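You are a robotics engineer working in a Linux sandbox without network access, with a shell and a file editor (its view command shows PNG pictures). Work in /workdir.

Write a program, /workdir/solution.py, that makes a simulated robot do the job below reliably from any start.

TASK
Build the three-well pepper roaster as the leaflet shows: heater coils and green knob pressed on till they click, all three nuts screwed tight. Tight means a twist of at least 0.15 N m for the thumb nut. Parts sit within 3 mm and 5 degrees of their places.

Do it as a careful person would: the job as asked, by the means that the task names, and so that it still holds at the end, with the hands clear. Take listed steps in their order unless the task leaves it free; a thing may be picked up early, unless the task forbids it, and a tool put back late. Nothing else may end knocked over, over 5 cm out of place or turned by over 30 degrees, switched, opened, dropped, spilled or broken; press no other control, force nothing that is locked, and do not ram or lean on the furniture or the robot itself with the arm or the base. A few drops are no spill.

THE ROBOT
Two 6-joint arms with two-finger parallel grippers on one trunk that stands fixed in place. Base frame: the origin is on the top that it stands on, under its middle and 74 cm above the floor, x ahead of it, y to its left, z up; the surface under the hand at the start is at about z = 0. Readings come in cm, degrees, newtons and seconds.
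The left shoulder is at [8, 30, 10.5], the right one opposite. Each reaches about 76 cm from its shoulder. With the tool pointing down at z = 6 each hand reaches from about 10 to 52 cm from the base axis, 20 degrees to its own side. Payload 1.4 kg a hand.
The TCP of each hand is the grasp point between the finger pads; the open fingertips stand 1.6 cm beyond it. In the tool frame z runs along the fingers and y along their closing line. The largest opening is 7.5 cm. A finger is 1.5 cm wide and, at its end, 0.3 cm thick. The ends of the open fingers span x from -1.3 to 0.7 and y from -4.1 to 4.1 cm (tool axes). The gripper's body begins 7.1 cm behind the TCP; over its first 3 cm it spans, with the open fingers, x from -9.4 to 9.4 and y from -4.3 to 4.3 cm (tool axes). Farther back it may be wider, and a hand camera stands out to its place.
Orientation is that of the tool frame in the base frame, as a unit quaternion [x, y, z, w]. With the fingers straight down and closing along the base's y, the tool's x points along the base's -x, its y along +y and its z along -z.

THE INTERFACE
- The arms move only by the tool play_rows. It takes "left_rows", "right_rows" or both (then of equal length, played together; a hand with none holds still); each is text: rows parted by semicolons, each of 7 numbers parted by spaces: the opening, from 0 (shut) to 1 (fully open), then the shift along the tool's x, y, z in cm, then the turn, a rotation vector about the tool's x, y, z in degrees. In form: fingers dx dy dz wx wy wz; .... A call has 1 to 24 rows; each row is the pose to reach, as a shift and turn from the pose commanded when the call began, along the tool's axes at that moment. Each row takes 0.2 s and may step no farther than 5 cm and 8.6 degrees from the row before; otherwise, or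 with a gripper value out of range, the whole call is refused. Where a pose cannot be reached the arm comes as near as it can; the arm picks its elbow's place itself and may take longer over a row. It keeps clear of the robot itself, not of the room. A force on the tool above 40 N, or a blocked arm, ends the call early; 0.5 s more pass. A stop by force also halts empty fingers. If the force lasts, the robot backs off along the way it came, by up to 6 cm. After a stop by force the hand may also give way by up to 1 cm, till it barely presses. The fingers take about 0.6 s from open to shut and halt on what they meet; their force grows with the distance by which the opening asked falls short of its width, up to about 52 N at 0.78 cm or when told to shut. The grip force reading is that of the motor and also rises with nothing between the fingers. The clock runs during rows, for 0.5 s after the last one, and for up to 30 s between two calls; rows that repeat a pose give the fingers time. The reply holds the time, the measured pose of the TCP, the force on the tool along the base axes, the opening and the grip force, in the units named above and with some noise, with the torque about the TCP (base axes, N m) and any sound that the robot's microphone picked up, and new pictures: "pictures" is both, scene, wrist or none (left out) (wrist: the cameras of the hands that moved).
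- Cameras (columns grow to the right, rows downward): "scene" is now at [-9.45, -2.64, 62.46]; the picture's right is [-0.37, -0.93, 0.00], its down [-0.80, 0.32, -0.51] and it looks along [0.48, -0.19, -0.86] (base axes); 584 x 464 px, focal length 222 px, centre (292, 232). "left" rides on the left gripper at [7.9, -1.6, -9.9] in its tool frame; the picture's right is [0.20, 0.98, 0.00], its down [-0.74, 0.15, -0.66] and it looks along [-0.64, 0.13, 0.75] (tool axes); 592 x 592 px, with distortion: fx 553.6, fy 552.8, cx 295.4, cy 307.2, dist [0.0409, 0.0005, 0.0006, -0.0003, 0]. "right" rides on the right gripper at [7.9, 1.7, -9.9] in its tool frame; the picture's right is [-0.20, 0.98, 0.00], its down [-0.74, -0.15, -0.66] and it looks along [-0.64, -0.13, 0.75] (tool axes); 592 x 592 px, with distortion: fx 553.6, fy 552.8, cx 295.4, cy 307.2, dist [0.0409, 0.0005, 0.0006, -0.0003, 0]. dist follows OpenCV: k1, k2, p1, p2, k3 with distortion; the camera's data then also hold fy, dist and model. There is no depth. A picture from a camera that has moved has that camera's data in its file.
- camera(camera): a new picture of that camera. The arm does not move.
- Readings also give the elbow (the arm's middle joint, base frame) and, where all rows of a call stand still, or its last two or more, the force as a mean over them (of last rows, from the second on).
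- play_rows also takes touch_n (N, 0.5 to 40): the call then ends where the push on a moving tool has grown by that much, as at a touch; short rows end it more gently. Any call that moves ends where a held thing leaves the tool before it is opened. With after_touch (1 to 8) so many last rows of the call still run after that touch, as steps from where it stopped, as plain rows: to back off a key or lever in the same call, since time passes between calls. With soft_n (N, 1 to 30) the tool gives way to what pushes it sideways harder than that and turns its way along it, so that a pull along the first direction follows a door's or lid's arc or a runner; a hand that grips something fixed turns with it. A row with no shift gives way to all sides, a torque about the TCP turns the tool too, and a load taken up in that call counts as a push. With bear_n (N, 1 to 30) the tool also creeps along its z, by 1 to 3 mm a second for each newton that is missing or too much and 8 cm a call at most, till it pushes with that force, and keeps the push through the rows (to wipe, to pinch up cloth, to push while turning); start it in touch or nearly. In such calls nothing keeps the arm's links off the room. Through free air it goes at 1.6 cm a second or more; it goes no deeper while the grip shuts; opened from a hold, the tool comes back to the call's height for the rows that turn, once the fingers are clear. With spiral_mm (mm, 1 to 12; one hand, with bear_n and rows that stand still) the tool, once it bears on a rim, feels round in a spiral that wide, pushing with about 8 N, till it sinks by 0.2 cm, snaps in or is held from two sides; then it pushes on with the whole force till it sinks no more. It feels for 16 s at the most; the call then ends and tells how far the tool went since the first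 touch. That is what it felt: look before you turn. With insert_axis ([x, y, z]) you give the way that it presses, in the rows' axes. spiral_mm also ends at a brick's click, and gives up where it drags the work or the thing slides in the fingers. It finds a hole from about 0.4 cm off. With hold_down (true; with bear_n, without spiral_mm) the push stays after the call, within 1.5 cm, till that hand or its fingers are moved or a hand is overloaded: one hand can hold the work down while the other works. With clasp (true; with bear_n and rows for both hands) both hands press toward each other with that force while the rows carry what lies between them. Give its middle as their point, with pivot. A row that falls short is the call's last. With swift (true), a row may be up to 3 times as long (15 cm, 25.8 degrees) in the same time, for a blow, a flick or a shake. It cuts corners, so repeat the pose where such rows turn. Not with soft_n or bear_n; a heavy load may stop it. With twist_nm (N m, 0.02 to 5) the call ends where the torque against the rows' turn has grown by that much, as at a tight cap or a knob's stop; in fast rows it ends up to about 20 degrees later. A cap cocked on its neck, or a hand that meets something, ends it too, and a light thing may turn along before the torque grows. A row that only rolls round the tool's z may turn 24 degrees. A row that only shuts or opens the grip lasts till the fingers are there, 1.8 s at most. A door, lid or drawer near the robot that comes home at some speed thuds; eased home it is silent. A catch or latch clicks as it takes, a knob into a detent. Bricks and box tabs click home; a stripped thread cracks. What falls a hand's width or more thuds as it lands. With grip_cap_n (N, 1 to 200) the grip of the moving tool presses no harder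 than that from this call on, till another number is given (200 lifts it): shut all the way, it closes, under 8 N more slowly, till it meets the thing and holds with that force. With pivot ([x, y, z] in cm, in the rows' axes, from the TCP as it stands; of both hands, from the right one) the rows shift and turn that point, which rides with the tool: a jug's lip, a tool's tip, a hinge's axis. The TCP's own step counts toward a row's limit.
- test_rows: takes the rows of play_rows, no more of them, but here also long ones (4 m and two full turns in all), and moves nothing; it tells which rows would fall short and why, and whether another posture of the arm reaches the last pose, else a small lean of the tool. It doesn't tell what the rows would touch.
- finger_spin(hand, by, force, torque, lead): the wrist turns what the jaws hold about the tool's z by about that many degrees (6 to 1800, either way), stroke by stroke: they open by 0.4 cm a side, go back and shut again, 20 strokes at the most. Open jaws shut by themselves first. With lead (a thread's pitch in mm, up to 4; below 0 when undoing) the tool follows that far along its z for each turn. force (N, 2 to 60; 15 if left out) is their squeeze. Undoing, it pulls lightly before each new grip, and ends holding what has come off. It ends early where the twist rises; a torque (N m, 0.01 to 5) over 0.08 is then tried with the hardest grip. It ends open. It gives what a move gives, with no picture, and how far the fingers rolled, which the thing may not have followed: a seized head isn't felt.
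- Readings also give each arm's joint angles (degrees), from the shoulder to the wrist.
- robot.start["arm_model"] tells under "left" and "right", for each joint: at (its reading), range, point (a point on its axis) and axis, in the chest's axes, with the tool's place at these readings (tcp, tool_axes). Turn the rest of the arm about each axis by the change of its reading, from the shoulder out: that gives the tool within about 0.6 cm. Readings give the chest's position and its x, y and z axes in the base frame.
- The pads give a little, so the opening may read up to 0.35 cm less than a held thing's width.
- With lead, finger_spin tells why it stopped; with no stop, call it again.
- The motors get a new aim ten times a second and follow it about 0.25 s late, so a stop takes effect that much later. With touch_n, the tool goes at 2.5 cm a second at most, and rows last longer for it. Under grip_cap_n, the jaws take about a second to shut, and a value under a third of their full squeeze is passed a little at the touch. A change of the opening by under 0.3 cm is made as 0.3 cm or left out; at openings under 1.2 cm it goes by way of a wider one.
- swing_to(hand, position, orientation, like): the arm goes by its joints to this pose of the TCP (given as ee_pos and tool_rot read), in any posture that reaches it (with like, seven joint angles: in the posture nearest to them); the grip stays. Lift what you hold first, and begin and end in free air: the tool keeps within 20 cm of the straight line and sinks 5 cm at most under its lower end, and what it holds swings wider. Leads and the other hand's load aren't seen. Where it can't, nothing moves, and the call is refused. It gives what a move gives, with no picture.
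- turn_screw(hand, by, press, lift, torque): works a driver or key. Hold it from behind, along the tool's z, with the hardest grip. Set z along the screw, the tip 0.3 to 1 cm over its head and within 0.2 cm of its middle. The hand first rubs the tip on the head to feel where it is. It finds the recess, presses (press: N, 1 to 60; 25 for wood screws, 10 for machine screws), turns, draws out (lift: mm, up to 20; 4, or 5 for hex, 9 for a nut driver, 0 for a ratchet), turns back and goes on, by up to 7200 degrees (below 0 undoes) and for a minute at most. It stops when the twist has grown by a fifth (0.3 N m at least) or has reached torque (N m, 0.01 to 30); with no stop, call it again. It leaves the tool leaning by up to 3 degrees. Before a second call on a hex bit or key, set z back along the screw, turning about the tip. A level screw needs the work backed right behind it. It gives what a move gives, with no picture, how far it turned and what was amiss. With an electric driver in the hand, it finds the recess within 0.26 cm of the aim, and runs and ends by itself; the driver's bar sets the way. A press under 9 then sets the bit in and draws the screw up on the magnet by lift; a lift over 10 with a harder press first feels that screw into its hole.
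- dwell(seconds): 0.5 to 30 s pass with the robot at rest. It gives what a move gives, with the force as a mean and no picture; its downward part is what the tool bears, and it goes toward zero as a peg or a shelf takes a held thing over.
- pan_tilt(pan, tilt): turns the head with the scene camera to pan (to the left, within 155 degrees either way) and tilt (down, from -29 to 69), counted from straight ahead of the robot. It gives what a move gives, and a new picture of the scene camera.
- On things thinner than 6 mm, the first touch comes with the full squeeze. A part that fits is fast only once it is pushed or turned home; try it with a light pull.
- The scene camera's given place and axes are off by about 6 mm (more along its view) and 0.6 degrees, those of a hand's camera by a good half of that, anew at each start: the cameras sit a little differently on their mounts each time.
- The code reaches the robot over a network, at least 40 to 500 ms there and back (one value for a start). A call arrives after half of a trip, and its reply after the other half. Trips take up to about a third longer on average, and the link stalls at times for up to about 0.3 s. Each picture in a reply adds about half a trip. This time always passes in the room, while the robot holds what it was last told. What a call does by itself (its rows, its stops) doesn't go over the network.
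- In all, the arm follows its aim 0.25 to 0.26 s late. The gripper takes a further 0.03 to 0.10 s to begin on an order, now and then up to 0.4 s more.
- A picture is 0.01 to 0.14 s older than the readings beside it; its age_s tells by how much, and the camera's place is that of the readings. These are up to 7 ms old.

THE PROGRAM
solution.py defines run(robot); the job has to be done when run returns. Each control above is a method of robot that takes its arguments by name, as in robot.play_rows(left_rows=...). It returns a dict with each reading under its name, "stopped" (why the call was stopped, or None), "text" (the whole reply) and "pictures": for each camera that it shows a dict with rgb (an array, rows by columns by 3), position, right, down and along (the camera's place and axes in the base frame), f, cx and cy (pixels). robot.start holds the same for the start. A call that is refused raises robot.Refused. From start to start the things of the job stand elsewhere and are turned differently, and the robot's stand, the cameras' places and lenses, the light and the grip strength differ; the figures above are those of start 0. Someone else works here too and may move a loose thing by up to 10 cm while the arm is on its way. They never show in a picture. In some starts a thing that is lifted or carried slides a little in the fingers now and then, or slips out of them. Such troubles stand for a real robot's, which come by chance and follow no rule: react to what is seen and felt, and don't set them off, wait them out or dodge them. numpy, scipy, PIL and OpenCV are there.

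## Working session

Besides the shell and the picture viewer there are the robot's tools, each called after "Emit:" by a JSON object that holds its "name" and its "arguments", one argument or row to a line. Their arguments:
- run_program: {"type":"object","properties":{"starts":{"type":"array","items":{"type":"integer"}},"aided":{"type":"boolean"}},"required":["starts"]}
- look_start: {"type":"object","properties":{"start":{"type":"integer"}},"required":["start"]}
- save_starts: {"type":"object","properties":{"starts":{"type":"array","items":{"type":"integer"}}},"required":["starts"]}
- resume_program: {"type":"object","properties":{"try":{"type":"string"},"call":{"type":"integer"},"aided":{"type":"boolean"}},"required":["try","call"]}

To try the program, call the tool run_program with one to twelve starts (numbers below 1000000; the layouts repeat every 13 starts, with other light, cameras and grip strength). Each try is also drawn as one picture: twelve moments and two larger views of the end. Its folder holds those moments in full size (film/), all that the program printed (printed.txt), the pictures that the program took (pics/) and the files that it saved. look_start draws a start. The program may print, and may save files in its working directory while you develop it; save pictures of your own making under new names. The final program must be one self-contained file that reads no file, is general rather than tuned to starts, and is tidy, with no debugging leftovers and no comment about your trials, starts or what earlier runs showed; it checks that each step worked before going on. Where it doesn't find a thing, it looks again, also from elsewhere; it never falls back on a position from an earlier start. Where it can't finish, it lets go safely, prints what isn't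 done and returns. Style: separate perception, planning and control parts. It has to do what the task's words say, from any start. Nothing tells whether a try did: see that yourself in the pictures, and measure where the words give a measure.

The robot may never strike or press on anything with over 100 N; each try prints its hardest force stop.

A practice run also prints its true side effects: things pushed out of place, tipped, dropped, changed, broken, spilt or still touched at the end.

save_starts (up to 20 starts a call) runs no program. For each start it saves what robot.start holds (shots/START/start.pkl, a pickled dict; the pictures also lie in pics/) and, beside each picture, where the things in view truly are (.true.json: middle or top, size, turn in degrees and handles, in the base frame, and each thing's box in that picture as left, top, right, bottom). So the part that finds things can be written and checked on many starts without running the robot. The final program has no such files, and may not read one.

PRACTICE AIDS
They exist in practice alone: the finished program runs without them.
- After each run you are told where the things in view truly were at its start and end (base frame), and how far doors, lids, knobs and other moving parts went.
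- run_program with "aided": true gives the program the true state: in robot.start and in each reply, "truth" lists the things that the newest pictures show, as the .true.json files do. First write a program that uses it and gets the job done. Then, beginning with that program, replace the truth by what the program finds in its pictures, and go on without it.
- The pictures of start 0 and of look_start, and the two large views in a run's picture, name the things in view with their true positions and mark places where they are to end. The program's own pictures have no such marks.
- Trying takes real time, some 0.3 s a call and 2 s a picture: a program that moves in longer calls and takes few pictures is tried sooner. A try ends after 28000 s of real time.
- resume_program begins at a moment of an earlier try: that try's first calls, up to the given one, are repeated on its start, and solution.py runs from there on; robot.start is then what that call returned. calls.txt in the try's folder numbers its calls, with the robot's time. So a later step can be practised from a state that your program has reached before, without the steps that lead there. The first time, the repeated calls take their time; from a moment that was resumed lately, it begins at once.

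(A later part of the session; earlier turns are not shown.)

```bash
cd /workdir/dev && cat p0_head.py p1_shapes.py p2_robot.py
```

```text
"""Assembles the three-well pepper roaster with two arms.

Layout: geometry helpers, the parts' shapes, perception, planning, control, the job.
Lengths are in cm, angles in degrees, poses are 4 x 4 matrices in the robot's base frame.
"""
from itertools import chain, islice, permutations, product, takewhile, tee

import cv2
import numpy as np
from scipy import ndimage
from scipy.linalg import block_diag
from scipy.spatial import ConvexHull
from scipy.spatial.distance import cdist
from scipy.spatial.transform import Rotation

# ======================================================================================
# Geometry helpers
# ======================================================================================
UP, ORIGIN = np.array([0.0, 0.0, 1.0]), np.zeros(3)


def turn(vector):
    """Rotation matrix of a rotation vector in degrees."""
    return cv2.Rodrigues(np.radians(np.asarray(vector, float)))[0]


def turn_vector(matrix):
    return Rotation.from_matrix(matrix).as_rotvec(degrees=True)


def about_x(angle):
    c, s = np.cos(np.radians(angle)), np.sin(np.radians(angle))
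    return np.array([[1, 0, 0], [0, c, -s], [0, s, c]])


def about_y(angle):
    c, s = np.cos(np.radians(angle)), np.sin(np.radians(angle))
    return np.array([[c, 0, s], [0, 1, 0], [-s, 0, c]])


def about_z(angle):
    c, s = np.cos(np.radians(angle)), np.sin(np.radians(angle))
    return np.array([[c, -s, 0], [s, c, 0], [0, 0, 1]])


def pose(position=(0, 0, 0), rotation=None):
    result = np.eye(4)
    result[:3, 3] = position
    if rotation is not None:
        result[:3, :3] = rotation
    return result


def inverse(frame):
    return pose(-frame[:3, :3].T @ frame[:3, 3], frame[:3, :3].T)


def carry(frame, points):
    return np.asarray(points, float) @ frame[:3, :3].T + frame[:3, 3]


def shifted(frame, shift):
    return pose(frame[:3, 3] + shift, frame[:3, :3])


def twist_motion(twist, pivot):
    """Rigid motion of a twist (shift, rotation vector) taken about a pivot."""
    rotation = turn(twist[3:])
    return pose(pivot + twist[:3] - rotation @ pivot, rotation)


def motion_twist(motion, pivot):
    return np.r_[carry(motion, pivot) - pivot, turn_vector(motion[:3, :3])]


def frame_twists(frame, pivot):
    """Matrix that takes a twist in a frame's own axes to a twist about the pivot in the outer axes."""
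    rotation = frame[:3, :3]
    lever = np.radians(np.cross(rotation.T, pivot - frame[:3, 3])).T
    return np.block([[rotation, lever], [np.zeros((3, 3)), rotation]])


def spread_of(shift, angle):
    """Square root of a pose's covariance from its standard deviations along and about the axes."""
    return np.diag(np.maximum(np.r_[np.broadcast_to(shift, 3), np.broadcast_to(angle, 3)], 1e-3))


def unit(vector):
    vector = np.asarray(vector, float)
    return vector / np.maximum(np.linalg.norm(vector, axis=-1, keepdims=True), 1e-9)


def direction(angle):
    return np.array([np.cos(np.radians(angle)), np.sin(np.radians(angle)), 0.0])


def bearing(vector):
    return float(np.degrees(np.arctan2(vector[1], vector[0])))


def wrapped(angle, period=360.0):
    return (angle + period / 2) % period - period / 2


def lean(frame):
    """Angle between a frame's z axis and the vertical."""
    return float(np.degrees(np.arccos(np.clip(frame[2, 2], -1, 1))))


def aligning(source, target):
    """Smallest rotation that takes one direction into another."""
    axis = np.cross(source, target)
    return turn(unit(axis) * np.degrees(np.arctan2(np.linalg.norm(axis), np.dot(source, target))))


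def flat_distance(a, b):
    return float(np.hypot(a[0] - b[0], a[1] - b[1]))


# ======================================================================================
# The parts: each is a stack of upright cylinders with holes, its origin under its middle
# ======================================================================================
(UNKNOWN, MAT, BLACK, PLINTH, BRASS, STEEL, CLAY, CLAY_INSIDE, COIL_RIM, COIL_SIDE, COIL_INSIDE,
 ENAMEL, ENAMEL_RIM, PLATE_FACE, RED, GREEN, BRASS_SIDE, SHADE, LID_FACE, CLAY_END, SOCKET) = range(21)
LOOKS = np.array([(0, 0, 0), (88, 112, 134), (38, 38, 40), (150, 143, 132), (113, 83, 31), (130, 130, 130),
                  (135, 76, 48), (80, 43, 28), (165, 161, 152), (85, 84, 80), (105, 101, 94),
                  (130, 125, 104), (185, 179, 152), (125, 122, 116), (120, 42, 36), (45, 89, 51), (62, 54, 22),
                  (50, 48, 46), (125, 120, 116), (104, 59, 40), (18, 36, 18)], float)
SHINY = np.isin(np.arange(len(LOOKS)), (UNKNOWN, STEEL))
MAT_REACH = 56.0


class Solid:
    """An upright cylinder. `looks` are the materials of its faces, its side and its holes' walls.

    `lying` are its looks with the light from above on its side, and
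    `rough` is how far flutes, threads or chamfers take its edges from the plain shape.
    """

    def __init__(self, radius, foot, top, looks, at=(0.0, 0.0), bore=None, holes=(), outlined=True, rough=0.02, lying=None):
        self.x, self.y, self.rough = at[0], at[1], rough
        self.radius, self.foot, self.top, self.outlined = radius, foot, top, outlined
        self.looks = (looks,) * 3 if np.isscalar(looks) else looks
        self.lying = lying or self.looks
        self.holes = list(holes) + ([(self.x, self.y, bore)] if bore else [])


class Body:
    def __init__(self, solids, frame):
        self.solids, self.frame = solids, frame
        self.radius = max(np.hypot(solid.x, solid.y) + solid.radius for solid in solids)
        self.height = max(solid.top for solid in solids)

    @property
    def place(self):
        return self.frame[:3, 3]

    @property
    def middle(self):
        return carry(self.frame, UP * self.height / 2)

    @property
    def levels(self):
        """The heights of its lowest and its highest point."""
        upright, aslant = self.frame[2, 2], np.hypot(*self.frame[:2, 2])
        levels = [self.place[2] + upright * height + sign * aslant * solid.radius
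                  for solid in self.solids for height in (solid.foot, solid.top) for sign in (-1, 1)]
        return min(levels), max(levels)


FLOOR, LEDGE, ROD_TOP = 3.2, 2.4, 15.6
RINGS = [4.6 * direction(angle) for angle in (0, 120, 240)]
RODS = [7.0 * direction(angle) for angle in (60, 180, 300)]
SHAFT = 11.5 * direction(180)
SHAPES = {
    "base": [Solid(9.35, 1.0, LEDGE, BLACK), Solid(9.35, 0.0, 1.0, BLACK, outlined=False),
             Solid(8.6, LEDGE, 2.93, PLINTH), Solid(8.4, 2.93, FLOOR, PLINTH),
             Solid(2.3, 0.0, 2.2, BLACK, at=SHAFT, outlined=False),
             Solid(0.28, 2.2, 3.17, (COIL_RIM, BLACK, BLACK), at=SHAFT)]
    + [Solid(3.84, FLOOR, 3.85, BRASS, at=ring, bore=3.58) for ring in RINGS]
    + [Solid(0.286, FLOOR, ROD_TOP, STEEL, at=rod) for rod in RODS],
    "shell": [Solid(9.0, 0.0, 11.2, (ENAMEL_RIM, ENAMEL, ENAMEL), bore=8.74)]
    + [Solid(9.01, stripe, stripe + 0.49, RED, bore=8.95) for stripe in (1.4, 9.32)],
    "plate": [Solid(9.31, 0.02, 0.58, (PLATE_FACE, SHADE, SHADE),
                    holes=[(*ring[:2], 3.1) for ring in RINGS] + [(*rod[:2], 0.38) for rod in RODS]),
              Solid(0.79, 0.58, 2.8, BLACK)],
    "well": [Solid(2.985, 0.35, 11.17, (CLAY, CLAY, CLAY_INSIDE), bore=2.53, rough=0.035, lying=(CLAY_END, CLAY, CLAY_INSIDE)),
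             Solid(2.7, 0.1, 1.0, CLAY_INSIDE, outlined=False, lying=(CLAY_END,) * 3),
             Solid(2.55, 0.0, 0.4, CLAY, outlined=False, lying=(CLAY_END,) * 3)],
    "coil": [Solid(3.5, 6.67, 7.4, COIL_RIM, bore=3.19), Solid(3.47, 1.6, 6.67, COIL_SIDE, bore=3.25, rough=0.05),
             Solid(3.49, 0.25, 1.6, COIL_RIM, bore=3.25),
             Solid(3.3, 0.0, 7.0, (COIL_RIM, COIL_INSIDE, COIL_INSIDE), bore=3.1, outlined=False)],
    "lid": [Solid(3.05, 0.8, 1.1, (LID_FACE, STEEL, STEEL), lying=(STEEL,) * 3), Solid(0.88, 1.53, 3.06, RED, rough=0.03),
            Solid(0.75, 3.06, 3.22, RED, rough=0.03), Solid(1.0, 1.1, 1.53, LID_FACE, outlined=False),
            Solid(2.3, 0.0, 0.8, (LID_FACE, SHADE, SHADE), outlined=False, lying=(LID_FACE, STEEL, STEEL))],
    "nut": [Solid(1.1, 0.04, 1.38, (BRASS, BRASS_SIDE, SHADE), bore=0.37, rough=0.055, lying=(BRASS_SIDE, BRASS, SHADE))],
    "knob": [Solid(1.245, 0.9, 1.645, GREEN), Solid(1.31, 0.04, 0.9, GREEN, rough=0.08),
             Solid(0.33, 0.03, 0.9, SOCKET, outlined=False)],
}
COUNTS = {"base": 1, "shell": 1, "plate": 1, "coil": 3, "well": 3, "lid": 3, "nut": 3, "knob": 1}
PRESSED = ("coil", "knob")
PERIOD = {"base": 360, "plate": 120}
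WEIGHT = {"shell": 2.0, "plate": 1.0, "well": 1.0, "coil": 1.0, "lid": 0.2, "nut": 0.2, "knob": 0.1}
# The tilts at which a part can come to rest after a fall. A nut is the same either way up.
FALLEN = {"coil": (90, 180), "well": (90, 180), "nut": (90,), "lid": (138, 180), "knob": (90, 180)}
EITHER_END = ("coil", "well", "knob")


def resting(kind, tilt):
    """The pose of a part that touches the table, tilted toward +x, with its middle over the origin."""
    body = Body(SHAPES[kind], pose(rotation=about_y(tilt)))
    return shifted(body.frame, (-body.middle[0], 0.0, -body.levels[0]))


# ======================================================================================
# The robot: the arms' kinematics and their bulk
# ======================================================================================
SHOULDER = {"left": np.array([6.0, 30.0, 10.49]), "right": np.array([6.0, -30.0, 10.49])}
MIRROR, OTHER = {"left": -1.0, "right": 1.0}, {"left": "right", "right": "left"}
PARKED = {side: np.array([swing, -43.0, 98.0, 65.0, 90.0, 0.0]) for side, swing in (("left", -30.0), ("right", -55.0))}
JOINT_LOW = np.array([-148.0, -88.0, 2.0, -88.0, 2.0, -118.0])
JOINT_HIGH = np.array([173.0, 118.0, 175.0, 88.0, 178.0, 118.0])
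SHOULDER_OUT, UPPER_ARM, FOREARM, FOREARM_BEND = 2.0, 26.403, 25.221, 13.751
WRIST, HAND, TCP_OFFSET = 7.4, 16.625, 4.4
FINGERS_DOWN = np.diag([-1.0, 1.0, -1.0])


def hand_rotation(heading, pitch=0.0, roll=0.0):
    """Fingers down, leaning by `pitch` toward `heading`, then rolled about their own axis."""
    return about_z(heading) @ about_y(-pitch) @ FINGERS_DOWN @ about_z(roll)


def linkage(side, joints):
    """The tool's pose, and a point on and the axis of each joint."""
    sign = MIRROR[side]
    swing = about_z(sign * joints[0])
    across = swing[:, 1]
    shoulder = SHOULDER[side] + SHOULDER_OUT * swing[:, 0]
    elbow = shoulder + UPPER_ARM * (swing @ about_y(joints[1]))[:, 2]
    wrist = elbow + FOREARM * (swing @ about_y(joints[1] + joints[2] - FOREARM_BEND))[:, 2]
    bent = swing @ about_y(joints[1] + joints[2] + joints[3] - 180)
    hub = wrist - WRIST * bent[:, 2]
    tool = bent @ about_x(sign * (90 - joints[4])) @ FINGERS_DOWN @ about_z(sign * joints[5])
    points = np.array([SHOULDER[side], shoulder, elbow, wrist, hub, hub])
    axes = np.array([sign * UP, across, across, across, -sign * bent[:, 0], sign * tool[:, 2]])
    return pose(hub + HAND * tool[:, 2] + TCP_OFFSET * tool[:, 0], tool), points, axes


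def tool_pose(side, joints):
    return linkage(side, joints)[0]


def joints_for(side, tool):
    """Joint angles for a pose of the tool, or None where the arm is too short."""
    sign, fingers = MIRROR[side], tool[:3, 2]
    hub = tool[:3, 3] - HAND * fingers - TCP_OFFSET * tool[:3, 0] - SHOULDER[side]
    heading = bearing(hub)
    out, across = direction(heading), direction(heading + 90)
    pitch = np.arctan2(fingers @ out, -fingers[2])
    wrist = np.array([hub @ out - SHOULDER_OUT - WRIST * np.sin(pitch), hub[2] + WRIST * np.cos(pitch)])
    span = np.linalg.norm(wrist)
    elbow = (UPPER_ARM ** 2 + FOREARM ** 2 - span ** 2) / (2 * UPPER_ARM * FOREARM)
    if abs(elbow) > 1:
        return None
    inner = np.arccos(np.clip((UPPER_ARM ** 2 + span ** 2 - FOREARM ** 2) / (2 * UPPER_ARM * span), -1, 1))
    second = np.degrees(np.arctan2(wrist[0], wrist[1]) - inner)
    third = 180 - np.degrees(np.arccos(elbow)) + FOREARM_BEND
    aside = np.degrees(np.arcsin(np.clip(fingers @ across, -1, 1)))
    rest = (about_z(heading) @ about_y(-np.degrees(pitch)) @ about_x(aside) @ FINGERS_DOWN).T @ tool[:3, :3]
    return np.array([sign * heading, second, third, 180 - np.degrees(pitch) - second - third,
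                     90 - sign * aside, sign * bearing(rest[:, 0])])


def joint_room(joints):
    """Degrees to the nearest joint limit. Those of a nearly straight elbow are worth less."""
    if joints is None:
        return -90.0
    return float(min((joints - JOINT_LOW).min(), (JOINT_HIGH - joints).min(), (joints[2] - 20) / 3))


def joint_twists(side, joints, pivot):
    """Twist about the pivot for one degree of each joint, as columns."""
    _, points, axes = linkage(side, joints)
    return np.vstack([np.radians(np.cross(axes, pivot - points)).T, axes.T])


def weight_torques(side, joints):
    """What the arm's own weight puts on each joint, in N m."""
    tool, points, axes = linkage(side, joints)
    masses = [(1.5, (points[1] + points[2]) / 2, 2), (1.0, (points[2] + points[3]) / 2, 3), (0.5, points[3], 3),
              (0.4, points[4], 4), (0.9, carry(tool, (-3, 0, -11)), 6)]
    torques = np.zeros(6)
    for mass, middle, borne in masses:
        lever = middle - points[:borne]
        torques[:borne] += 0.0981 * mass * (lever[:, 0] * axes[:borne, 1] - lever[:, 1] * axes[:borne, 0])
    return torques


STIFFNESS = np.radians([80.0, 80.0, 80.0, 10.0, 10.0, 10.0])
FRICTION = np.array([0.33, 0.7, 0.85, 0.9, 0.8, 0.7])


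def bearing_down(side, joints, force, point):
    """How far the joints' commands have to lead them for the tool to bear down at a point with a force."""
    return -force * np.degrees(joint_twists(side, joints, point)[2]) / 100 / STIFFNESS


WIDEST, TIP = 7.5, 1.6
# A finger's cross sections in the tool frame: z, front x, back x, inner and outer y beyond half the gap.
FINGER = np.array([(1.6, 0.6, -0.54, -0.06, 0.19), (0.6, 0.58, -1.7, 0.0, 0.42), (-0.6, 0.53, -2.71, 0.06, 0.62),
                   (-2.6, 0.54, -4.48, 0.19, 1.41), (-4.8, 0.6, -9.0, 0.31, 2.27), (-6.3, 0.6, -9.9, 0.38, 2.83)])
HOUSING = np.array([(-6.35, 0.9, -10.0, -4.0, 4.0), (-8.5, 0.9, -10.0, -4.0, 4.0)])
CAMERA_CASE = np.array([(0.0, 2.0, -2.0, -2.0, 2.0), (-2.6, 2.0, -2.0, -2.0, 2.0)])
CAMERA_MOUNT = {"left": pose((7.89, -1.66, -9.93), turn((-34.41, -27.98, 74.76))),
                "right": pose((7.89, 1.66, -9.93), turn((-29.49, -36.2, 96.85)))}
POLE = (np.array([-1.0, 0.0, 3.0]), np.array([-12.0, 0.0, 60.0]), 4.0)
FEET = ([Body([Solid(4.8, 0, 4.0, UNKNOWN)], pose(POLE[0] * (1, 1, 0)))]
        + [Body([Solid(4.6, 0, 13.5, UNKNOWN)] + [Solid(4.0, 0, 0.8, UNKNOWN, at=(0, y)) for y in (-6.5, 6.5)],
                pose(shoulder * (1, 1, 0))) for shoulder in SHOULDER.values()])


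def corners(sections):
    """The four corners of each cross section, as (section, corner, xyz)."""
    return sections[:, [[1, 3, 0], [2, 3, 0], [2, 4, 0], [1, 4, 0]]]


def finger_blocks(gap):
    one = corners(FINGER) + (0, gap / 2, 0)
    return [one, one * (1, -1, 1)]


def hand_blocks(side, gap):
    return finger_blocks(gap) + [corners(HOUSING), carry(CAMERA_MOUNT[side], corners(CAMERA_CASE))]


def arm_capsules(side, joints):
    """The links behind the gripper, each as two ends and a radius."""
    tool, points, axes = linkage(side, joints)
    _, shoulder, elbow, wrist, hub, _ = points
    outward = -axes[4] * MIRROR[side]
    knee = elbow + 0.238 * np.cross(wrist - elbow, axes[2]) + 0.056 * (wrist - elbow)
    return [(shoulder, elbow, 4.2), (elbow, knee, 5.4), (knee, wrist, 4.0), (wrist, wrist + 6 * outward, 3.6),
            (hub + 4 * outward, hub + 8 * outward, 3.4), (hub, carry(tool, (-TCP_OFFSET, 0, -10.5)), 3.3),
            (carry(tool, (-1, 0, -12)), carry(tool @ CAMERA_MOUNT[side], (0, 0, -3)), 1.6)]


# The robot keeps these points of a right hand out of these capsules on its body, each two ends and a radius.
GUARDED_HAND = np.array([(x, sign * y, z) for sign in (-1, 1) for x, y, z in
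                         ((-7.7, 5.1, -6.7), (-5.2, 4.9, -5.5), (-2.7, 4.6, -4.2), (-0.2, 4.4, -3.0), (-0.4, 5.2, -6.6),
                          (-8.1, 2.4, -8.0), (-0.9, 1.8, -0.1))] + [(8.2, 2.0, -12.5)])
GUARDED_BODY = ([(2.3, 0, 3.7, -23, 0, 60, 4.3), (-0.7, -3.5, 4.5, -0.7, 3.5, 4.5, 4.0)]
                + [(6, y, 0, 6, y, 8.2, 4.6) for y in (-30, 30)]
                + [(7.1, y - 7.8, z, 7.1, y + 7.8, z, 4.0) for y in (-30, 30) for z in (2.0, 4.9)])


def guard_gap(side, joints):
    """How far a commanded posture is from those that the robot refuses, lest it meet itself."""
    tool, points, axes = linkage(side, joints)
    places = np.vstack([carry(tool, GUARDED_HAND * (1, MIRROR[side], 1)), points[4] - 8.6 * MIRROR[side] * axes[4]])[:, None]
    body = np.vstack([GUARDED_BODY, np.r_[points[1], points[2], 6.0]])
    starts, spans = body[:, :3], body[:, 3:6] - body[:, :3]
    shares = np.clip(((places - starts) * spans).sum(-1) / (spans ** 2).sum(-1), 0, 1)
    return (np.linalg.norm(places - starts - shares[..., None] * spans, axis=-1) - body[:, 6]).min()
```

```bash
cd /workdir/dev && cat p3_vision.py p4_fit.py
```

```text
# ======================================================================================
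# Perception: cameras, and fitting the parts' outlines to the pictures
# ======================================================================================
OPPONENT = np.array([[0.25, 0.35, 0.15], [1.0, -1.0, 0.0], [0.5, 0.5, -1.0]])
BY_HUE = np.array([0.3, 1.4, 1.4])


class View:
    """One picture with its camera. `frame` has the picture's right, down and along as axes.

    `cover` holds for each pixel how far the camera sees before the robot is in the way.
    """

    def __init__(self, picture):
        axes = np.array([picture["right"], picture["down"], picture["along"]], float).T
        left, _, right = np.linalg.svd(axes)
        self.frame = pose(picture["position"], left @ right)
        self.focal = np.array([picture["f"], picture.get("fy", picture["f"])], float)
        self.centre = np.array([picture["cx"], picture["cy"]], float)
        self.bend = np.array(picture.get("dist", np.zeros(5)), float)
        self.rgb = np.asarray(picture["rgb"], np.float32)
        self.cover = np.full(self.rgb.shape[:2], np.inf, np.float32)
        self.camera = self.colour = None

    def mat_gain(self):
        """The gains that give the blue mat its usual colour, or None with too little of it in view."""
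        red, green, blue = self.rgb[::3, ::3].reshape(-1, 3).T
        mat = (blue > 1.25 * red) & (green > 1.08 * red) & (blue > 1.05 * green) & (blue > 70)
        if mat.mean() < 0.08:
            return None
        mat &= blue >= np.median(blue[mat])
        return LOOKS[MAT] / [np.median(channel[mat]) for channel in (red, green, blue)]

    def balance(self, gain):
        self.rgb = self.rgb * np.asarray(gain, np.float32)
        self.colour = cv2.GaussianBlur(self.rgb, (0, 0), 0.7) @ OPPONENT.T.astype(np.float32)

    @property
    def eye(self):
        return self.frame[:3, 3]

    def depth(self, points):
        return (np.asarray(points, float) - self.eye) @ self.frame[:3, 2]

    def project(self, points):
        local = (np.asarray(points, float) - self.eye) @ self.frame[:3, :3]
        flat = local[..., :2] / np.maximum(local[..., 2:], 0.5)
        square = np.minimum((flat ** 2).sum(-1, keepdims=True), 2.0)
        return flat * (1 + self.bend[0] * square + self.bend[1] * square ** 2) * self.focal + self.centre

    def rays(self, pixels):
        bent = (np.asarray(pixels, float) - self.centre) / self.focal
        flat = bent
        for _ in range(3):
            square = (flat ** 2).sum(-1, keepdims=True)
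            flat = bent / (1 + self.bend[0] * square + self.bend[1] * square ** 2)
        return unit(np.concatenate([flat, np.ones_like(flat[..., :1])], -1)) @ self.frame[:3, :3].T

    def on_level(self, pixels, height):
        rays = self.rays(pixels)
        return self.eye + rays * (height - self.eye[2]) / np.minimum(rays[..., 2:], -1e-3)

    @property
    def hidden(self):
        return self.cover < np.inf

    def sight(self, pixels, border=4):
        """How far the camera sees at these pixels: not at all outside the picture."""
        rows, columns = self.cover.shape
        inside = ((pixels > border) & (pixels < np.array([columns, rows]) - 1 - border)).all(-1)
        index = np.where(inside[..., None], np.round(pixels), 0).astype(int)
        return np.where(inside, self.cover[index[..., 1], index[..., 0]], 0.0)

    def covers(self, body):
        """Whether a fair share of a body lies in the picture."""
        middle = body.middle
        margin = 0.6 * max(body.radius, body.height / 2) * self.focal / max(self.depth(middle), 1)
        return self.depth(middle) > 2 and (np.abs(self.project(middle) - self.centre) < self.centre + margin).all()

    def silhouette(self, blocks=(), capsules=()):
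        """The pixels that these blocks (rows of cross sections) and capsules cover."""
        mask = np.zeros(self.cover.shape, np.uint8)
        for block in blocks:
            for piece in zip(block, block[1:]):
                piece = np.vstack(piece)
                if self.depth(piece).min() > 1:
                    cv2.fillConvexPoly(mask, cv2.convexHull(np.int32(16 * self.project(piece))), 1, shift=4)
        for start, end, radius in capsules:
            middles = np.linspace(start, end, 2 + int(3 * np.linalg.norm(end - start) / radius))
            for middle, depth in zip(middles, self.depth(middles)):
                if depth > radius:
                    size = self.focal[0] * radius * np.linalg.norm(middle - self.eye) / depth ** 2
                    cv2.circle(mask, tuple(int(v) for v in self.project(middle)), int(size), 1, -1)
        return mask

    def distances(self, blocks):
        """For each pixel, the distance to the nearest of these blocks."""
        result = np.full(self.cover.shape, np.inf, np.float32)
        for block in blocks:
            for piece in zip(block, block[1:]):
                rows, columns = np.nonzero(self.silhouette([piece]))
                planes = ConvexHull(np.vstack(piece)).equations
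                along = self.rays(np.c_[columns, rows]) @ planes[:, :3].T
                ahead = -(planes[:, :3] @ self.eye + planes[:, 3]) / np.minimum(along, -1e-6)
                farthest = np.linalg.norm(np.vstack(piece) - self.eye, axis=1).max()
                enter = np.clip(np.where(along < 0, ahead, 0).max(1, initial=0), 0, farthest)
                result[rows, columns] = np.minimum(result[rows, columns], enter)
        return result

    def sample(self, image, pixels):
        pixels = pixels.astype(np.float32)
        return cv2.remap(image, pixels[..., 0], pixels[..., 1], cv2.INTER_LINEAR, borderMode=cv2.BORDER_REPLICATE)


def _inside_cylinder(origin, rays, x, y, radius):
    """Where rays enter and leave an endless upright cylinder."""
    ox, oy = origin[0] - x, origin[1] - y
    a = rays[:, 0] ** 2 + rays[:, 1] ** 2 + 1e-12
    b = ox * rays[:, 0] + oy * rays[:, 1]
    square = b * b - a * (ox * ox + oy * oy - radius * radius)
    root = np.sqrt(np.maximum(square, 0))
    return np.where(square > 0, (-b - root) / a, np.inf), np.where(square > 0, (-b + root) / a, -np.inf)


def cast(eye, rays, bodies):
    """Distance and material of what each ray meets first."""
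    distance = np.where(rays[:, 2] < -1e-3, -eye[2] / np.minimum(rays[:, 2], -1e-3), 1e3)
    ground = eye + rays * distance[:, None]
    material = np.where((rays[:, 2] < -1e-3) & (ground[:, 0] < MAT_REACH), MAT, UNKNOWN)
    distance = distance + 3.0
    for body in bodies:
        origin = carry(inverse(body.frame), eye)
        local = rays @ body.frame[:3, :3]
        slope = np.where(np.abs(local[:, 2]) < 1e-9, 1e-9, local[:, 2])
        for solid in body.solids:
            looks = solid.looks if abs(body.frame[2, 2]) > 0.85 else solid.lying
            enter, leave = _inside_cylinder(origin, local, solid.x, solid.y, solid.radius)
            low, high = (solid.foot - origin[2]) / slope, (solid.top - origin[2]) / slope
            face = np.minimum(low, high)
            hit, last = np.maximum(enter, face), np.minimum(leave, np.maximum(low, high))
            look = np.where(enter > face, looks[1], looks[0])
            for x, y, radius in solid.holes:
                enter, leave = _inside_cylinder(origin, local, x, y, radius)
                through = (enter < hit) & (hit < leave)
                hit, look = np.where(through, leave, hit), np.where(through, looks[2], look)
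            nearer = (hit < last) & (hit > 0) & (hit < distance)
            distance, material = np.where(nearer, hit, distance), np.where(nearer, look, material)
    return distance, material


def _outline_points(view, body, spacing):
    """Points, tangents and roughness along a body's rims and silhouettes, about `spacing` pixels apart."""
    origin = carry(inverse(body.frame), view.eye)
    points, tangents, roughness = [], [], []
    for solid in body.solids:
        if not solid.outlined:
            continue
        offset = origin - [solid.x, solid.y, (solid.foot + solid.top) / 2]
        step = spacing * max(np.linalg.norm(offset) - solid.radius / 2, 4.0) / view.focal[0]
        circles = [(solid.x, solid.y, solid.radius + 0.002)] + [(x, y, r - 0.002) for x, y, r in solid.holes]
        for x, y, radius in circles:
            angles = np.linspace(0, 2 * np.pi, max(10, int(2 * np.pi * radius / step)), endpoint=False)
            for height in (solid.foot + 0.002, solid.top + 0.002):
                points.append(np.c_[x + radius * np.cos(angles), y + radius * np.sin(angles), 0 * angles + height])
                tangents.append(np.c_[-np.sin(angles), np.cos(angles), 0 * angles])
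        away = np.hypot(offset[0], offset[1])
        if away > solid.radius * 1.05:
            count = max(1, int((solid.top - solid.foot) / step))
            heights = solid.foot + (np.arange(count) + 0.5) / count * (solid.top - solid.foot)
            for side in (-1, 1):
                angle = np.arctan2(offset[1], offset[0]) + side * np.arccos(solid.radius / away)
                foot = np.array([solid.x, solid.y]) + (solid.radius + 0.002) * np.array([np.cos(angle), np.sin(angle)])
                points.append(np.c_[np.tile(foot, (count, 1)), heights])
                tangents.append(np.tile(UP, (count, 1)))
        roughness += [solid.rough] * (sum(map(len, points)) - len(roughness))
    return carry(body.frame, np.vstack(points)), np.vstack(tangents) @ body.frame[:3, :3].T, np.array(roughness)


class Outline:
    """The edges that something should show in a view, with the change of colour across each.

    `stress` is how much brightness and the two measures of hue count.
    """

    def __init__(self, view, points, normals, contrast, unsure, roughness=0.0, stress=1.0):
        self.view, self.points, self.normals, self.unsure, self.stress = view, points, normals, unsure, stress
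        contrast = contrast * stress
        self.pixels, self.contrast = view.project(points), unit(contrast)
        self.away = np.linalg.norm(points - view.eye, axis=1)[:, None]
        self.slack = np.hypot(1.0, roughness * view.focal[0] / self.away[:, 0])
        self.expected = np.where(unsure, 30.0, np.linalg.norm(contrast, axis=1))

    def __len__(self):
        return len(self.points)

    def strength(self, change):
        """How well changes of colour (edge, position, channel) agree with the expected ones."""
        change = change * self.stress
        along = (change * self.contrast[:, None]).sum(-1)
        size = np.linalg.norm(change, axis=-1)
        agreeing = np.maximum(along, 0) ** 3 / (size ** 2 + 1e-6)
        return np.where(self.unsure[:, None], 0.6 * size, agreeing)

    def search(self, reach):
        """Offset along each normal to the best edge in the picture, and a weight for it."""
        steps = np.arange(-reach - 1.5, reach + 1.6, 0.5)
        spots = self.pixels[:, None] + steps[None, :, None] * self.normals[:, None]
        along = np.c_[self.normals[:, 1], -self.normals[:, 0]][:, None]
        colours = sum(self.view.sample(self.view.colour, spots + k * along) for k in (-1.5, 0, 1.5)) / 3
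        strength = self.strength(colours[:, 4:] - colours[:, :-4]) * (self.view.sight(spots[:, 2:-2], 1) > self.away)
        steps = steps[2:-2]
        peak = (strength[:, 1:-1] >= strength[:, :-2]) & (strength[:, 1:-1] > strength[:, 2:])
        merit = np.tanh(strength[:, 1:-1] / (0.25 * self.expected[:, None] + 5))
        best = np.argmax(peak * merit * np.exp(-0.5 * (steps[1:-1] / (0.8 * reach)) ** 2), axis=1)
        index = np.arange(len(best))
        before, at, after = (strength[index, best + k] for k in range(3))
        offset = steps[best + 1] + 0.25 * (before - after) / np.minimum(before - 2 * at + after, -1e-6)
        weight = peak[index, best] * np.clip((at - 3.0) / (0.12 * self.expected + 4), 0, 1)
        return np.where(weight > 0, offset, 0.0), weight * np.where(self.unsure, 0.5, 1.0)

    def slopes(self, pivot):
        """Pixels that each edge moves along its normal for each component of a twist about the pivot."""
        pull = np.stack([((self.view.project(self.points + 0.01 * axis) - self.pixels) * self.normals).sum(1)
                         for axis in np.eye(3)], 1) / 0.01
        return np.c_[pull, np.radians(np.cross(self.points - pivot, pull))]


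def _normals(view, points, tangents):
    along = unit(view.project(points + 0.01 * tangents) - view.project(points))
    return np.c_[-along[:, 1], along[:, 0]]


def body_outline(view, body, others, spacing, beyond=False):
    """The edges of a body that the others leave in view; with `beyond`, also those just out of sight."""
    points, tangents, roughness = _outline_points(view, body, spacing)
    pixels = view.project(points)
    away = np.linalg.norm(points - view.eye, axis=1)
    keep = (np.abs(pixels - view.centre) < view.centre + 60).all(-1) if beyond else view.sight(pixels) > away
    keep &= view.depth(points) > 2
    points, tangents, roughness, pixels, away = (found[keep] for found in (points, tangents, roughness, pixels, away))
    normals = _normals(view, points, tangents)
    rays = np.vstack([unit(points - view.eye), view.rays(pixels - 1.2 * normals), view.rays(pixels + 1.2 * normals)])
    distance, material = (found.reshape(3, -1) for found in cast(view.eye, rays, [body] + others))
    sight = view.sight(pixels)
    material = np.where((sight > away) & (sight < distance), BLACK, material)
    contrast = (LOOKS[material[2]] - LOOKS[material[1]]) @ OPPONENT.T
    unsure = SHINY[material[1]] | SHINY[material[2]]
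    keep = ((distance[0] > away - 0.06) & (material[1] != material[2])
            & (unsure | (np.linalg.norm(contrast, axis=1) > 14)))
    stress = BY_HUE if GREEN in body.solids[0].looks else 1.0
    return Outline(view, points[keep], normals[keep], contrast[keep], unsure[keep], roughness[keep], stress)


def finger_outline(view, blocks, spacing):
    """The silhouette of the dark fingers' ends."""
    edges = [(block[level, k], block[level + 1, k]) for block in blocks for level in range(3) for k in range(4)]
    edges += [(block[0, k], block[0, k - 1]) for block in blocks for k in range(4)]
    counts = [1 + int(40 * np.linalg.norm(end - start) / spacing) for start, end in edges]
    points = np.vstack([np.linspace(*edge, count + 2)[1:-1] for edge, count in zip(edges, counts)])
    normals = _normals(view, points, np.repeat([unit(end - start) for start, end in edges], counts, axis=0))
    mask, pixels = view.silhouette(blocks).astype(np.float32), view.project(points)
    step = (view.sample(mask, (pixels - 2.5 * normals)[None]) - view.sample(mask, (pixels + 2.5 * normals)[None]))[0]
    keep = (np.abs(step) > 0.8) & (view.sight(pixels) > 0)
    contrast = step[keep, None] * ((LOOKS[MAT] - LOOKS[BLACK]) @ OPPONENT.T * (1, 0.5, 0.5))
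    return Outline(view, points[keep], normals[keep], contrast, np.zeros(keep.sum(), bool))


EDGE_NOISE = 2.0


class Fit:
    """Result of laying an outline on a picture: the twist found, its covariance, and the share of edges seen."""

    def __init__(self, twist, spread, share=0.0, count=0.0, merit=-1e3):
        self.twist, self.spread, self.share, self.count, self.merit = twist, spread, share, count, merit


def _first_guesses(outline, pivot, root, count=3):
    """Slides the outline over the picture, the three ways in which it is least certain, and keeps the best twists."""
    if len(outline) < 8:
        return [np.zeros(6)]
    view, pick = outline.view, np.linspace(0, len(outline) - 1, min(len(outline), 200)).astype(int)
    points, pixels = outline.points[pick], outline.pixels[pick]
    flow = 100 * np.stack([view.project(carry(twist_motion(0.01 * column, pivot), points)) - pixels
                           for column in root.T], -1)
    _, sizes, ways = np.linalg.svd(flow.reshape(-1, 6) / np.sqrt(len(pick)), full_matrices=False)
    if sizes[0] < 2.5:
        return [np.zeros(6)]
    steps = [min(int(2.6 * size / 3.0), 24) if size > 2 else 0 for size in sizes[:3]]
    steps[2] = min(steps[2], max(2, 1000 // (1 + steps[0] * steps[1])))
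    axes = [np.linspace(-2.6, 2.6, 2 * count + 1) if count else np.zeros(1) for count in steps]
    grid = np.stack(np.meshgrid(*axes, indexing="ij"), -1)
    draws = grid.reshape(-1, 3) @ ways[:3]
    spots = pixels[:, None] + (flow @ draws.T).transpose(0, 2, 1)
    soft = cv2.GaussianBlur(view.colour, (0, 0), 1.6)
    step = 2.8 * outline.normals[pick][:, None]
    change = view.sample(soft, spots + step) - view.sample(soft, spots - step)
    outline.contrast, outline.unsure = outline.contrast[pick], outline.unsure[pick]
    merit = np.tanh(outline.strength(change) / (0.4 * outline.expected[pick, None] + 6)) - 0.15
    merit = merit * (view.sight(spots) > outline.away[pick]) * np.where(outline.unsure, 0.4, 1.0)[:, None]
    merit = ndimage.gaussian_filter(merit.sum(0).reshape(grid.shape[:3]), (0.6, 0.6, 0)) * np.exp(-0.03 * (grid ** 2).sum(-1))
    peaks = np.flatnonzero(merit == ndimage.maximum_filter(merit, 3))
    peaks = peaks[np.argsort(-merit.ravel()[peaks])][:count]
    return [root @ draws[k] for k in peaks if merit.ravel()[k] >= 0.6 * merit.max()] or [np.zeros(6)]


def _refine(sketch, pivot, spread, twist, reaches):
    """Gauss-Newton steps that draw the outline onto the picture's edges, against the prior."""
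    prior = np.linalg.inv(spread)
    for reach in reaches:
        outline = sketch(twist_motion(twist, pivot), 1.0 if reach < 4 else 1.4, False)
        if not len(outline):
            return Fit(twist, spread)
        offsets, weights = outline.search(reach + outline.slack.mean() - 1)
        offsets, slopes = offsets / outline.slack, outline.slopes(pivot + twist[:3]) / outline.slack[:, None]
        step = np.zeros(6)
        for scale in np.geomspace(reach, max(0.3 * reach, 0.8), 5):
            trust = weights / (1 + ((offsets - slopes @ step) / scale) ** 2) ** 2 / (EDGE_NOISE * max(scale, 1.0)) ** 2
            normal = slopes.T @ (trust[:, None] * slopes) + prior
            step = np.linalg.solve(normal, slopes.T @ (trust * offsets) - prior @ twist)
        twist = np.r_[twist[:3] + step[:3], turn_vector(turn(step[3:]) @ turn(twist[3:]))]
    due = np.where(outline.unsure, 0.5, 1.0).sum()
    seen = (weights * np.exp(-0.5 * ((offsets - slopes @ step) / 1.2) ** 2)).sum()
    return Fit(twist, np.linalg.inv(normal), seen / due, seen, seen - 0.25 * due - 0.5 * twist @ prior @ twist)


def fit_outline(sketch, pivot, spread):
    """The twist about the pivot that lays `sketch(motion, coarseness, beyond)` best on its picture."""
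    starts = _first_guesses(sketch(np.eye(4), 1.2, True), pivot, np.linalg.cholesky(spread))
    best = max((_refine(sketch, pivot, spread, start, (8, 5, 4, 3)) for start in starts), key=lambda fit: fit.merit)
    return _refine(sketch, pivot, spread, best.twist, (3, 2.5))


# ======================================================================================
# Perception: searching a picture for a part that stands anywhere on the table
# ======================================================================================
TABLE_X, TABLE_Y = (1.0, 60.0), (-85.0, 62.0)
UNSEEN, FAINT = 0.3, (UNKNOWN, STEEL, SHADE, BRASS_SIDE, SOCKET)


def table_grid(step):
    return np.stack(np.meshgrid(np.arange(*TABLE_X, step), np.arange(*TABLE_Y, step), [0.0], indexing="ij"), -1)[:, :, 0]


def _tone(rgb):
    """Two measures of hue and one of brightness."""
    logs = np.log(rgb + 10.0)
    return np.stack([logs[..., 0] - logs[..., 1], logs[..., 2] - logs[..., 1], logs[..., 1]], -1)


def likeness(tones, material):
    """How much each pixel looks like a material, from 0 to 1."""
    tone = _tone(LOOKS[material])
    tolerance = np.r_[0.09 + 0.25 * np.abs(tone[:2]), 0.5]
    return np.exp(-0.5 * (((tones - tone) / tolerance) ** 2).sum(-1)).astype(np.float32)


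def _probes(body, elevation):
    """Points on and just beside a body over the origin, with their materials, as seen from the +x side."""
    middle, axes = body.middle, about_y(-elevation)
    steps = np.linspace(-1.25, 1.25, 25) * np.hypot(body.radius, body.height / 2)
    targets = middle + (steps[:, None, None] * axes[:, 1] + steps[None, :, None] * axes[:, 2]).reshape(-1, 3)
    eye = middle + 50 * axes[:, 0]
    distance, material = cast(eye, unit(targets - eye), [body])
    on_body = (material != MAT) & (material != UNKNOWN)
    square = on_body.reshape(25, 25)
    beside = (ndimage.binary_dilation(square, iterations=2) & ~ndimage.binary_dilation(square)).ravel()
    beside |= (ndimage.binary_fill_holes(square) & ~square).ravel()
    points = np.where(on_body[:, None], eye + unit(targets - eye) * distance[:, None], targets)
    groups = [(look, points[material == look]) for look in set(material[on_body]) if look not in FAINT]
    groups = [(look, found) for look, found in groups if len(found) >= 0.04 * on_body.sum()] + [(MAT, points[beside])]
    return [(look, found[np.linspace(0, len(found) - 1, min(len(found), 30)).astype(int)]) for look, found in groups]


def yaws_of(kind, tilt):
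    """Enough yaws to try a part at, as far as they make a difference."""
    return range(0, 360, 30) if tilt % 180 else range(0, PERIOD.get(kind, 20), 20)


def likely_poses(view, kind, tilt, free, count):
    """Poses on the table at which the picture has this kind's colours, each after its score, best first."""
    body = Body(SHAPES[kind], resting(kind, tilt))
    grid = table_grid(np.clip(body.radius / 4.5, 0.3, 1.3))
    middles = grid + body.middle
    sight = unit(view.eye - middles)
    usable = (view.depth(middles) > 5) & (np.abs(view.project(middles) - view.centre) < view.centre).all(-1) & free(grid)
    elevations = np.round(np.degrees(np.arcsin(sight[..., 2])) / 12) * 12
    tones, maps = _tone(cv2.GaussianBlur(view.rgb, (0, 0), 0.8)), {}
    scores, yaws = np.zeros(usable.shape), np.zeros(usable.shape)
    for elevation in np.unique(elevations[usable]):
        cells = usable & (elevations == elevation)
        toward = unit(sight[cells] * (1, 1, 0))
        axes = np.stack([toward, np.cross(UP, toward), np.broadcast_to(UP, toward.shape)], 1)
        for yaw in yaws_of(kind, tilt):
            logs, weights, hidden = 0.0, 0.0, 0.0
            for look, points in _probes(Body(body.solids, pose(rotation=about_z(yaw)) @ body.frame), elevation):
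                if look not in maps:
                    maps[look] = np.pad(np.where(view.hidden, UNSEEN, likeness(tones, look)), 1, constant_values=UNSEEN)
                pixels = view.project(grid[cells][:, None] + points @ axes) + 1.5
                pixels = np.clip(pixels, 0, np.array(maps[look].shape[::-1]) - 1).astype(int)
                seen = maps[look][pixels[..., 1], pixels[..., 0]]
                weight = np.sqrt(len(points))
                logs, weights = logs + weight * np.log(seen.mean(1) + 0.02), weights + weight
                hidden = hidden + weight * np.isclose(seen, UNSEEN).mean(1)
            score = np.exp(logs / weights) * (hidden < 0.45 * weights)
            yaws[cells] = np.where(score > scores[cells], yaw + np.degrees(np.arctan2(toward[:, 1], toward[:, 0])),
                                   yaws[cells])
            scores[cells] = np.maximum(score, scores[cells])
    peaks = np.argwhere((scores == ndimage.maximum_filter(scores, 7)) & (scores > 0.3))
    peaks = sorted(map(tuple, peaks), key=lambda peak: -scores[peak])[:count]
    return [(scores[peak], pose(grid[peak], about_z(yaws[peak])) @ body.frame) for peak in peaks]


def _surface(view, body, others):
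    """A grid over a body: the materials that it should show (UNKNOWN where hidden), and the picture's colours."""
    steps = np.linspace(-1, 1, 61) * np.hypot(body.radius, body.height / 2)
    targets = (body.middle + steps[:, None, None] * view.frame[:3, 0] + steps[:, None] * view.frame[:3, 1]).reshape(-1, 3)
    rays, pixels = unit(targets - view.eye), view.project(targets)
    distance, material = cast(view.eye, rays, [body])
    shown = ~np.isin(material, (MAT, STEEL)) & (distance < cast(view.eye, rays, others)[0]) & (view.sight(pixels) > distance)
    soft = cv2.GaussianBlur(view.rgb, (0, 0), 0.025 * body.radius * view.focal[0] / max(view.depth(body.middle), 5))
    return np.where(shown, material, UNKNOWN), view.sample(soft, pixels[None])[0]


def in_the_open(view, body, others):
    """The share of a body that the others do not hide."""
    with_others, alone = (np.sum(_surface(view, body, bodies)[0] != UNKNOWN) for bodies in (others, []))
    return with_others / max(alone, 1)


def is_blue(colours):
    return (colours[..., 2] > 1.25 * colours[..., 0]) & (colours[..., 2] > 1.05 * colours[..., 1])


def mat_showing(view, body, others):
    """The share of a body's visible surface at which the picture shows the blue mat instead."""
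    material, colours = _surface(view, body, others)
    shown = ~np.isin(material, (UNKNOWN, SHADE))
    return is_blue(colours[shown]).mean() if shown.any() else 0.0


def shading_favours(view, rival, body, others):
    """Whether the light and dark patches in the picture agree better with a rival pose of a body, about the same middle."""
    (first, colours), (second, _) = _surface(view, rival, others), _surface(view, body, others)
    errors = np.log((colours.sum(1) + 30) / (LOOKS[[first, second]].sum(-1) + 30))
    alike, unlike = (first != UNKNOWN) & (first == second), (first != UNKNOWN) & (second != UNKNOWN) & (first != second)
    misfit = np.abs(errors[:, unlike] - np.median(errors[0, alike])).sum(1) if alike.any() else np.zeros(2)
    return misfit[0] < misfit[1]


def box_showing(view, frame):
    """How well a view bears out the dark control box of a base at this pose, from -1 to 1."""
    spots = carry(frame, [SHAFT + (x, y, 2.2) for x in (-1.2, 0, 1.0) for y in (-1.1, 1.1)])
    pixels = view.project(spots)
    tones = _tone(view.sample(view.rgb, pixels[None])[0])
    return np.mean((likeness(tones, BLACK) - likeness(tones, MAT)) * (view.sight(pixels) > 1e3))
```

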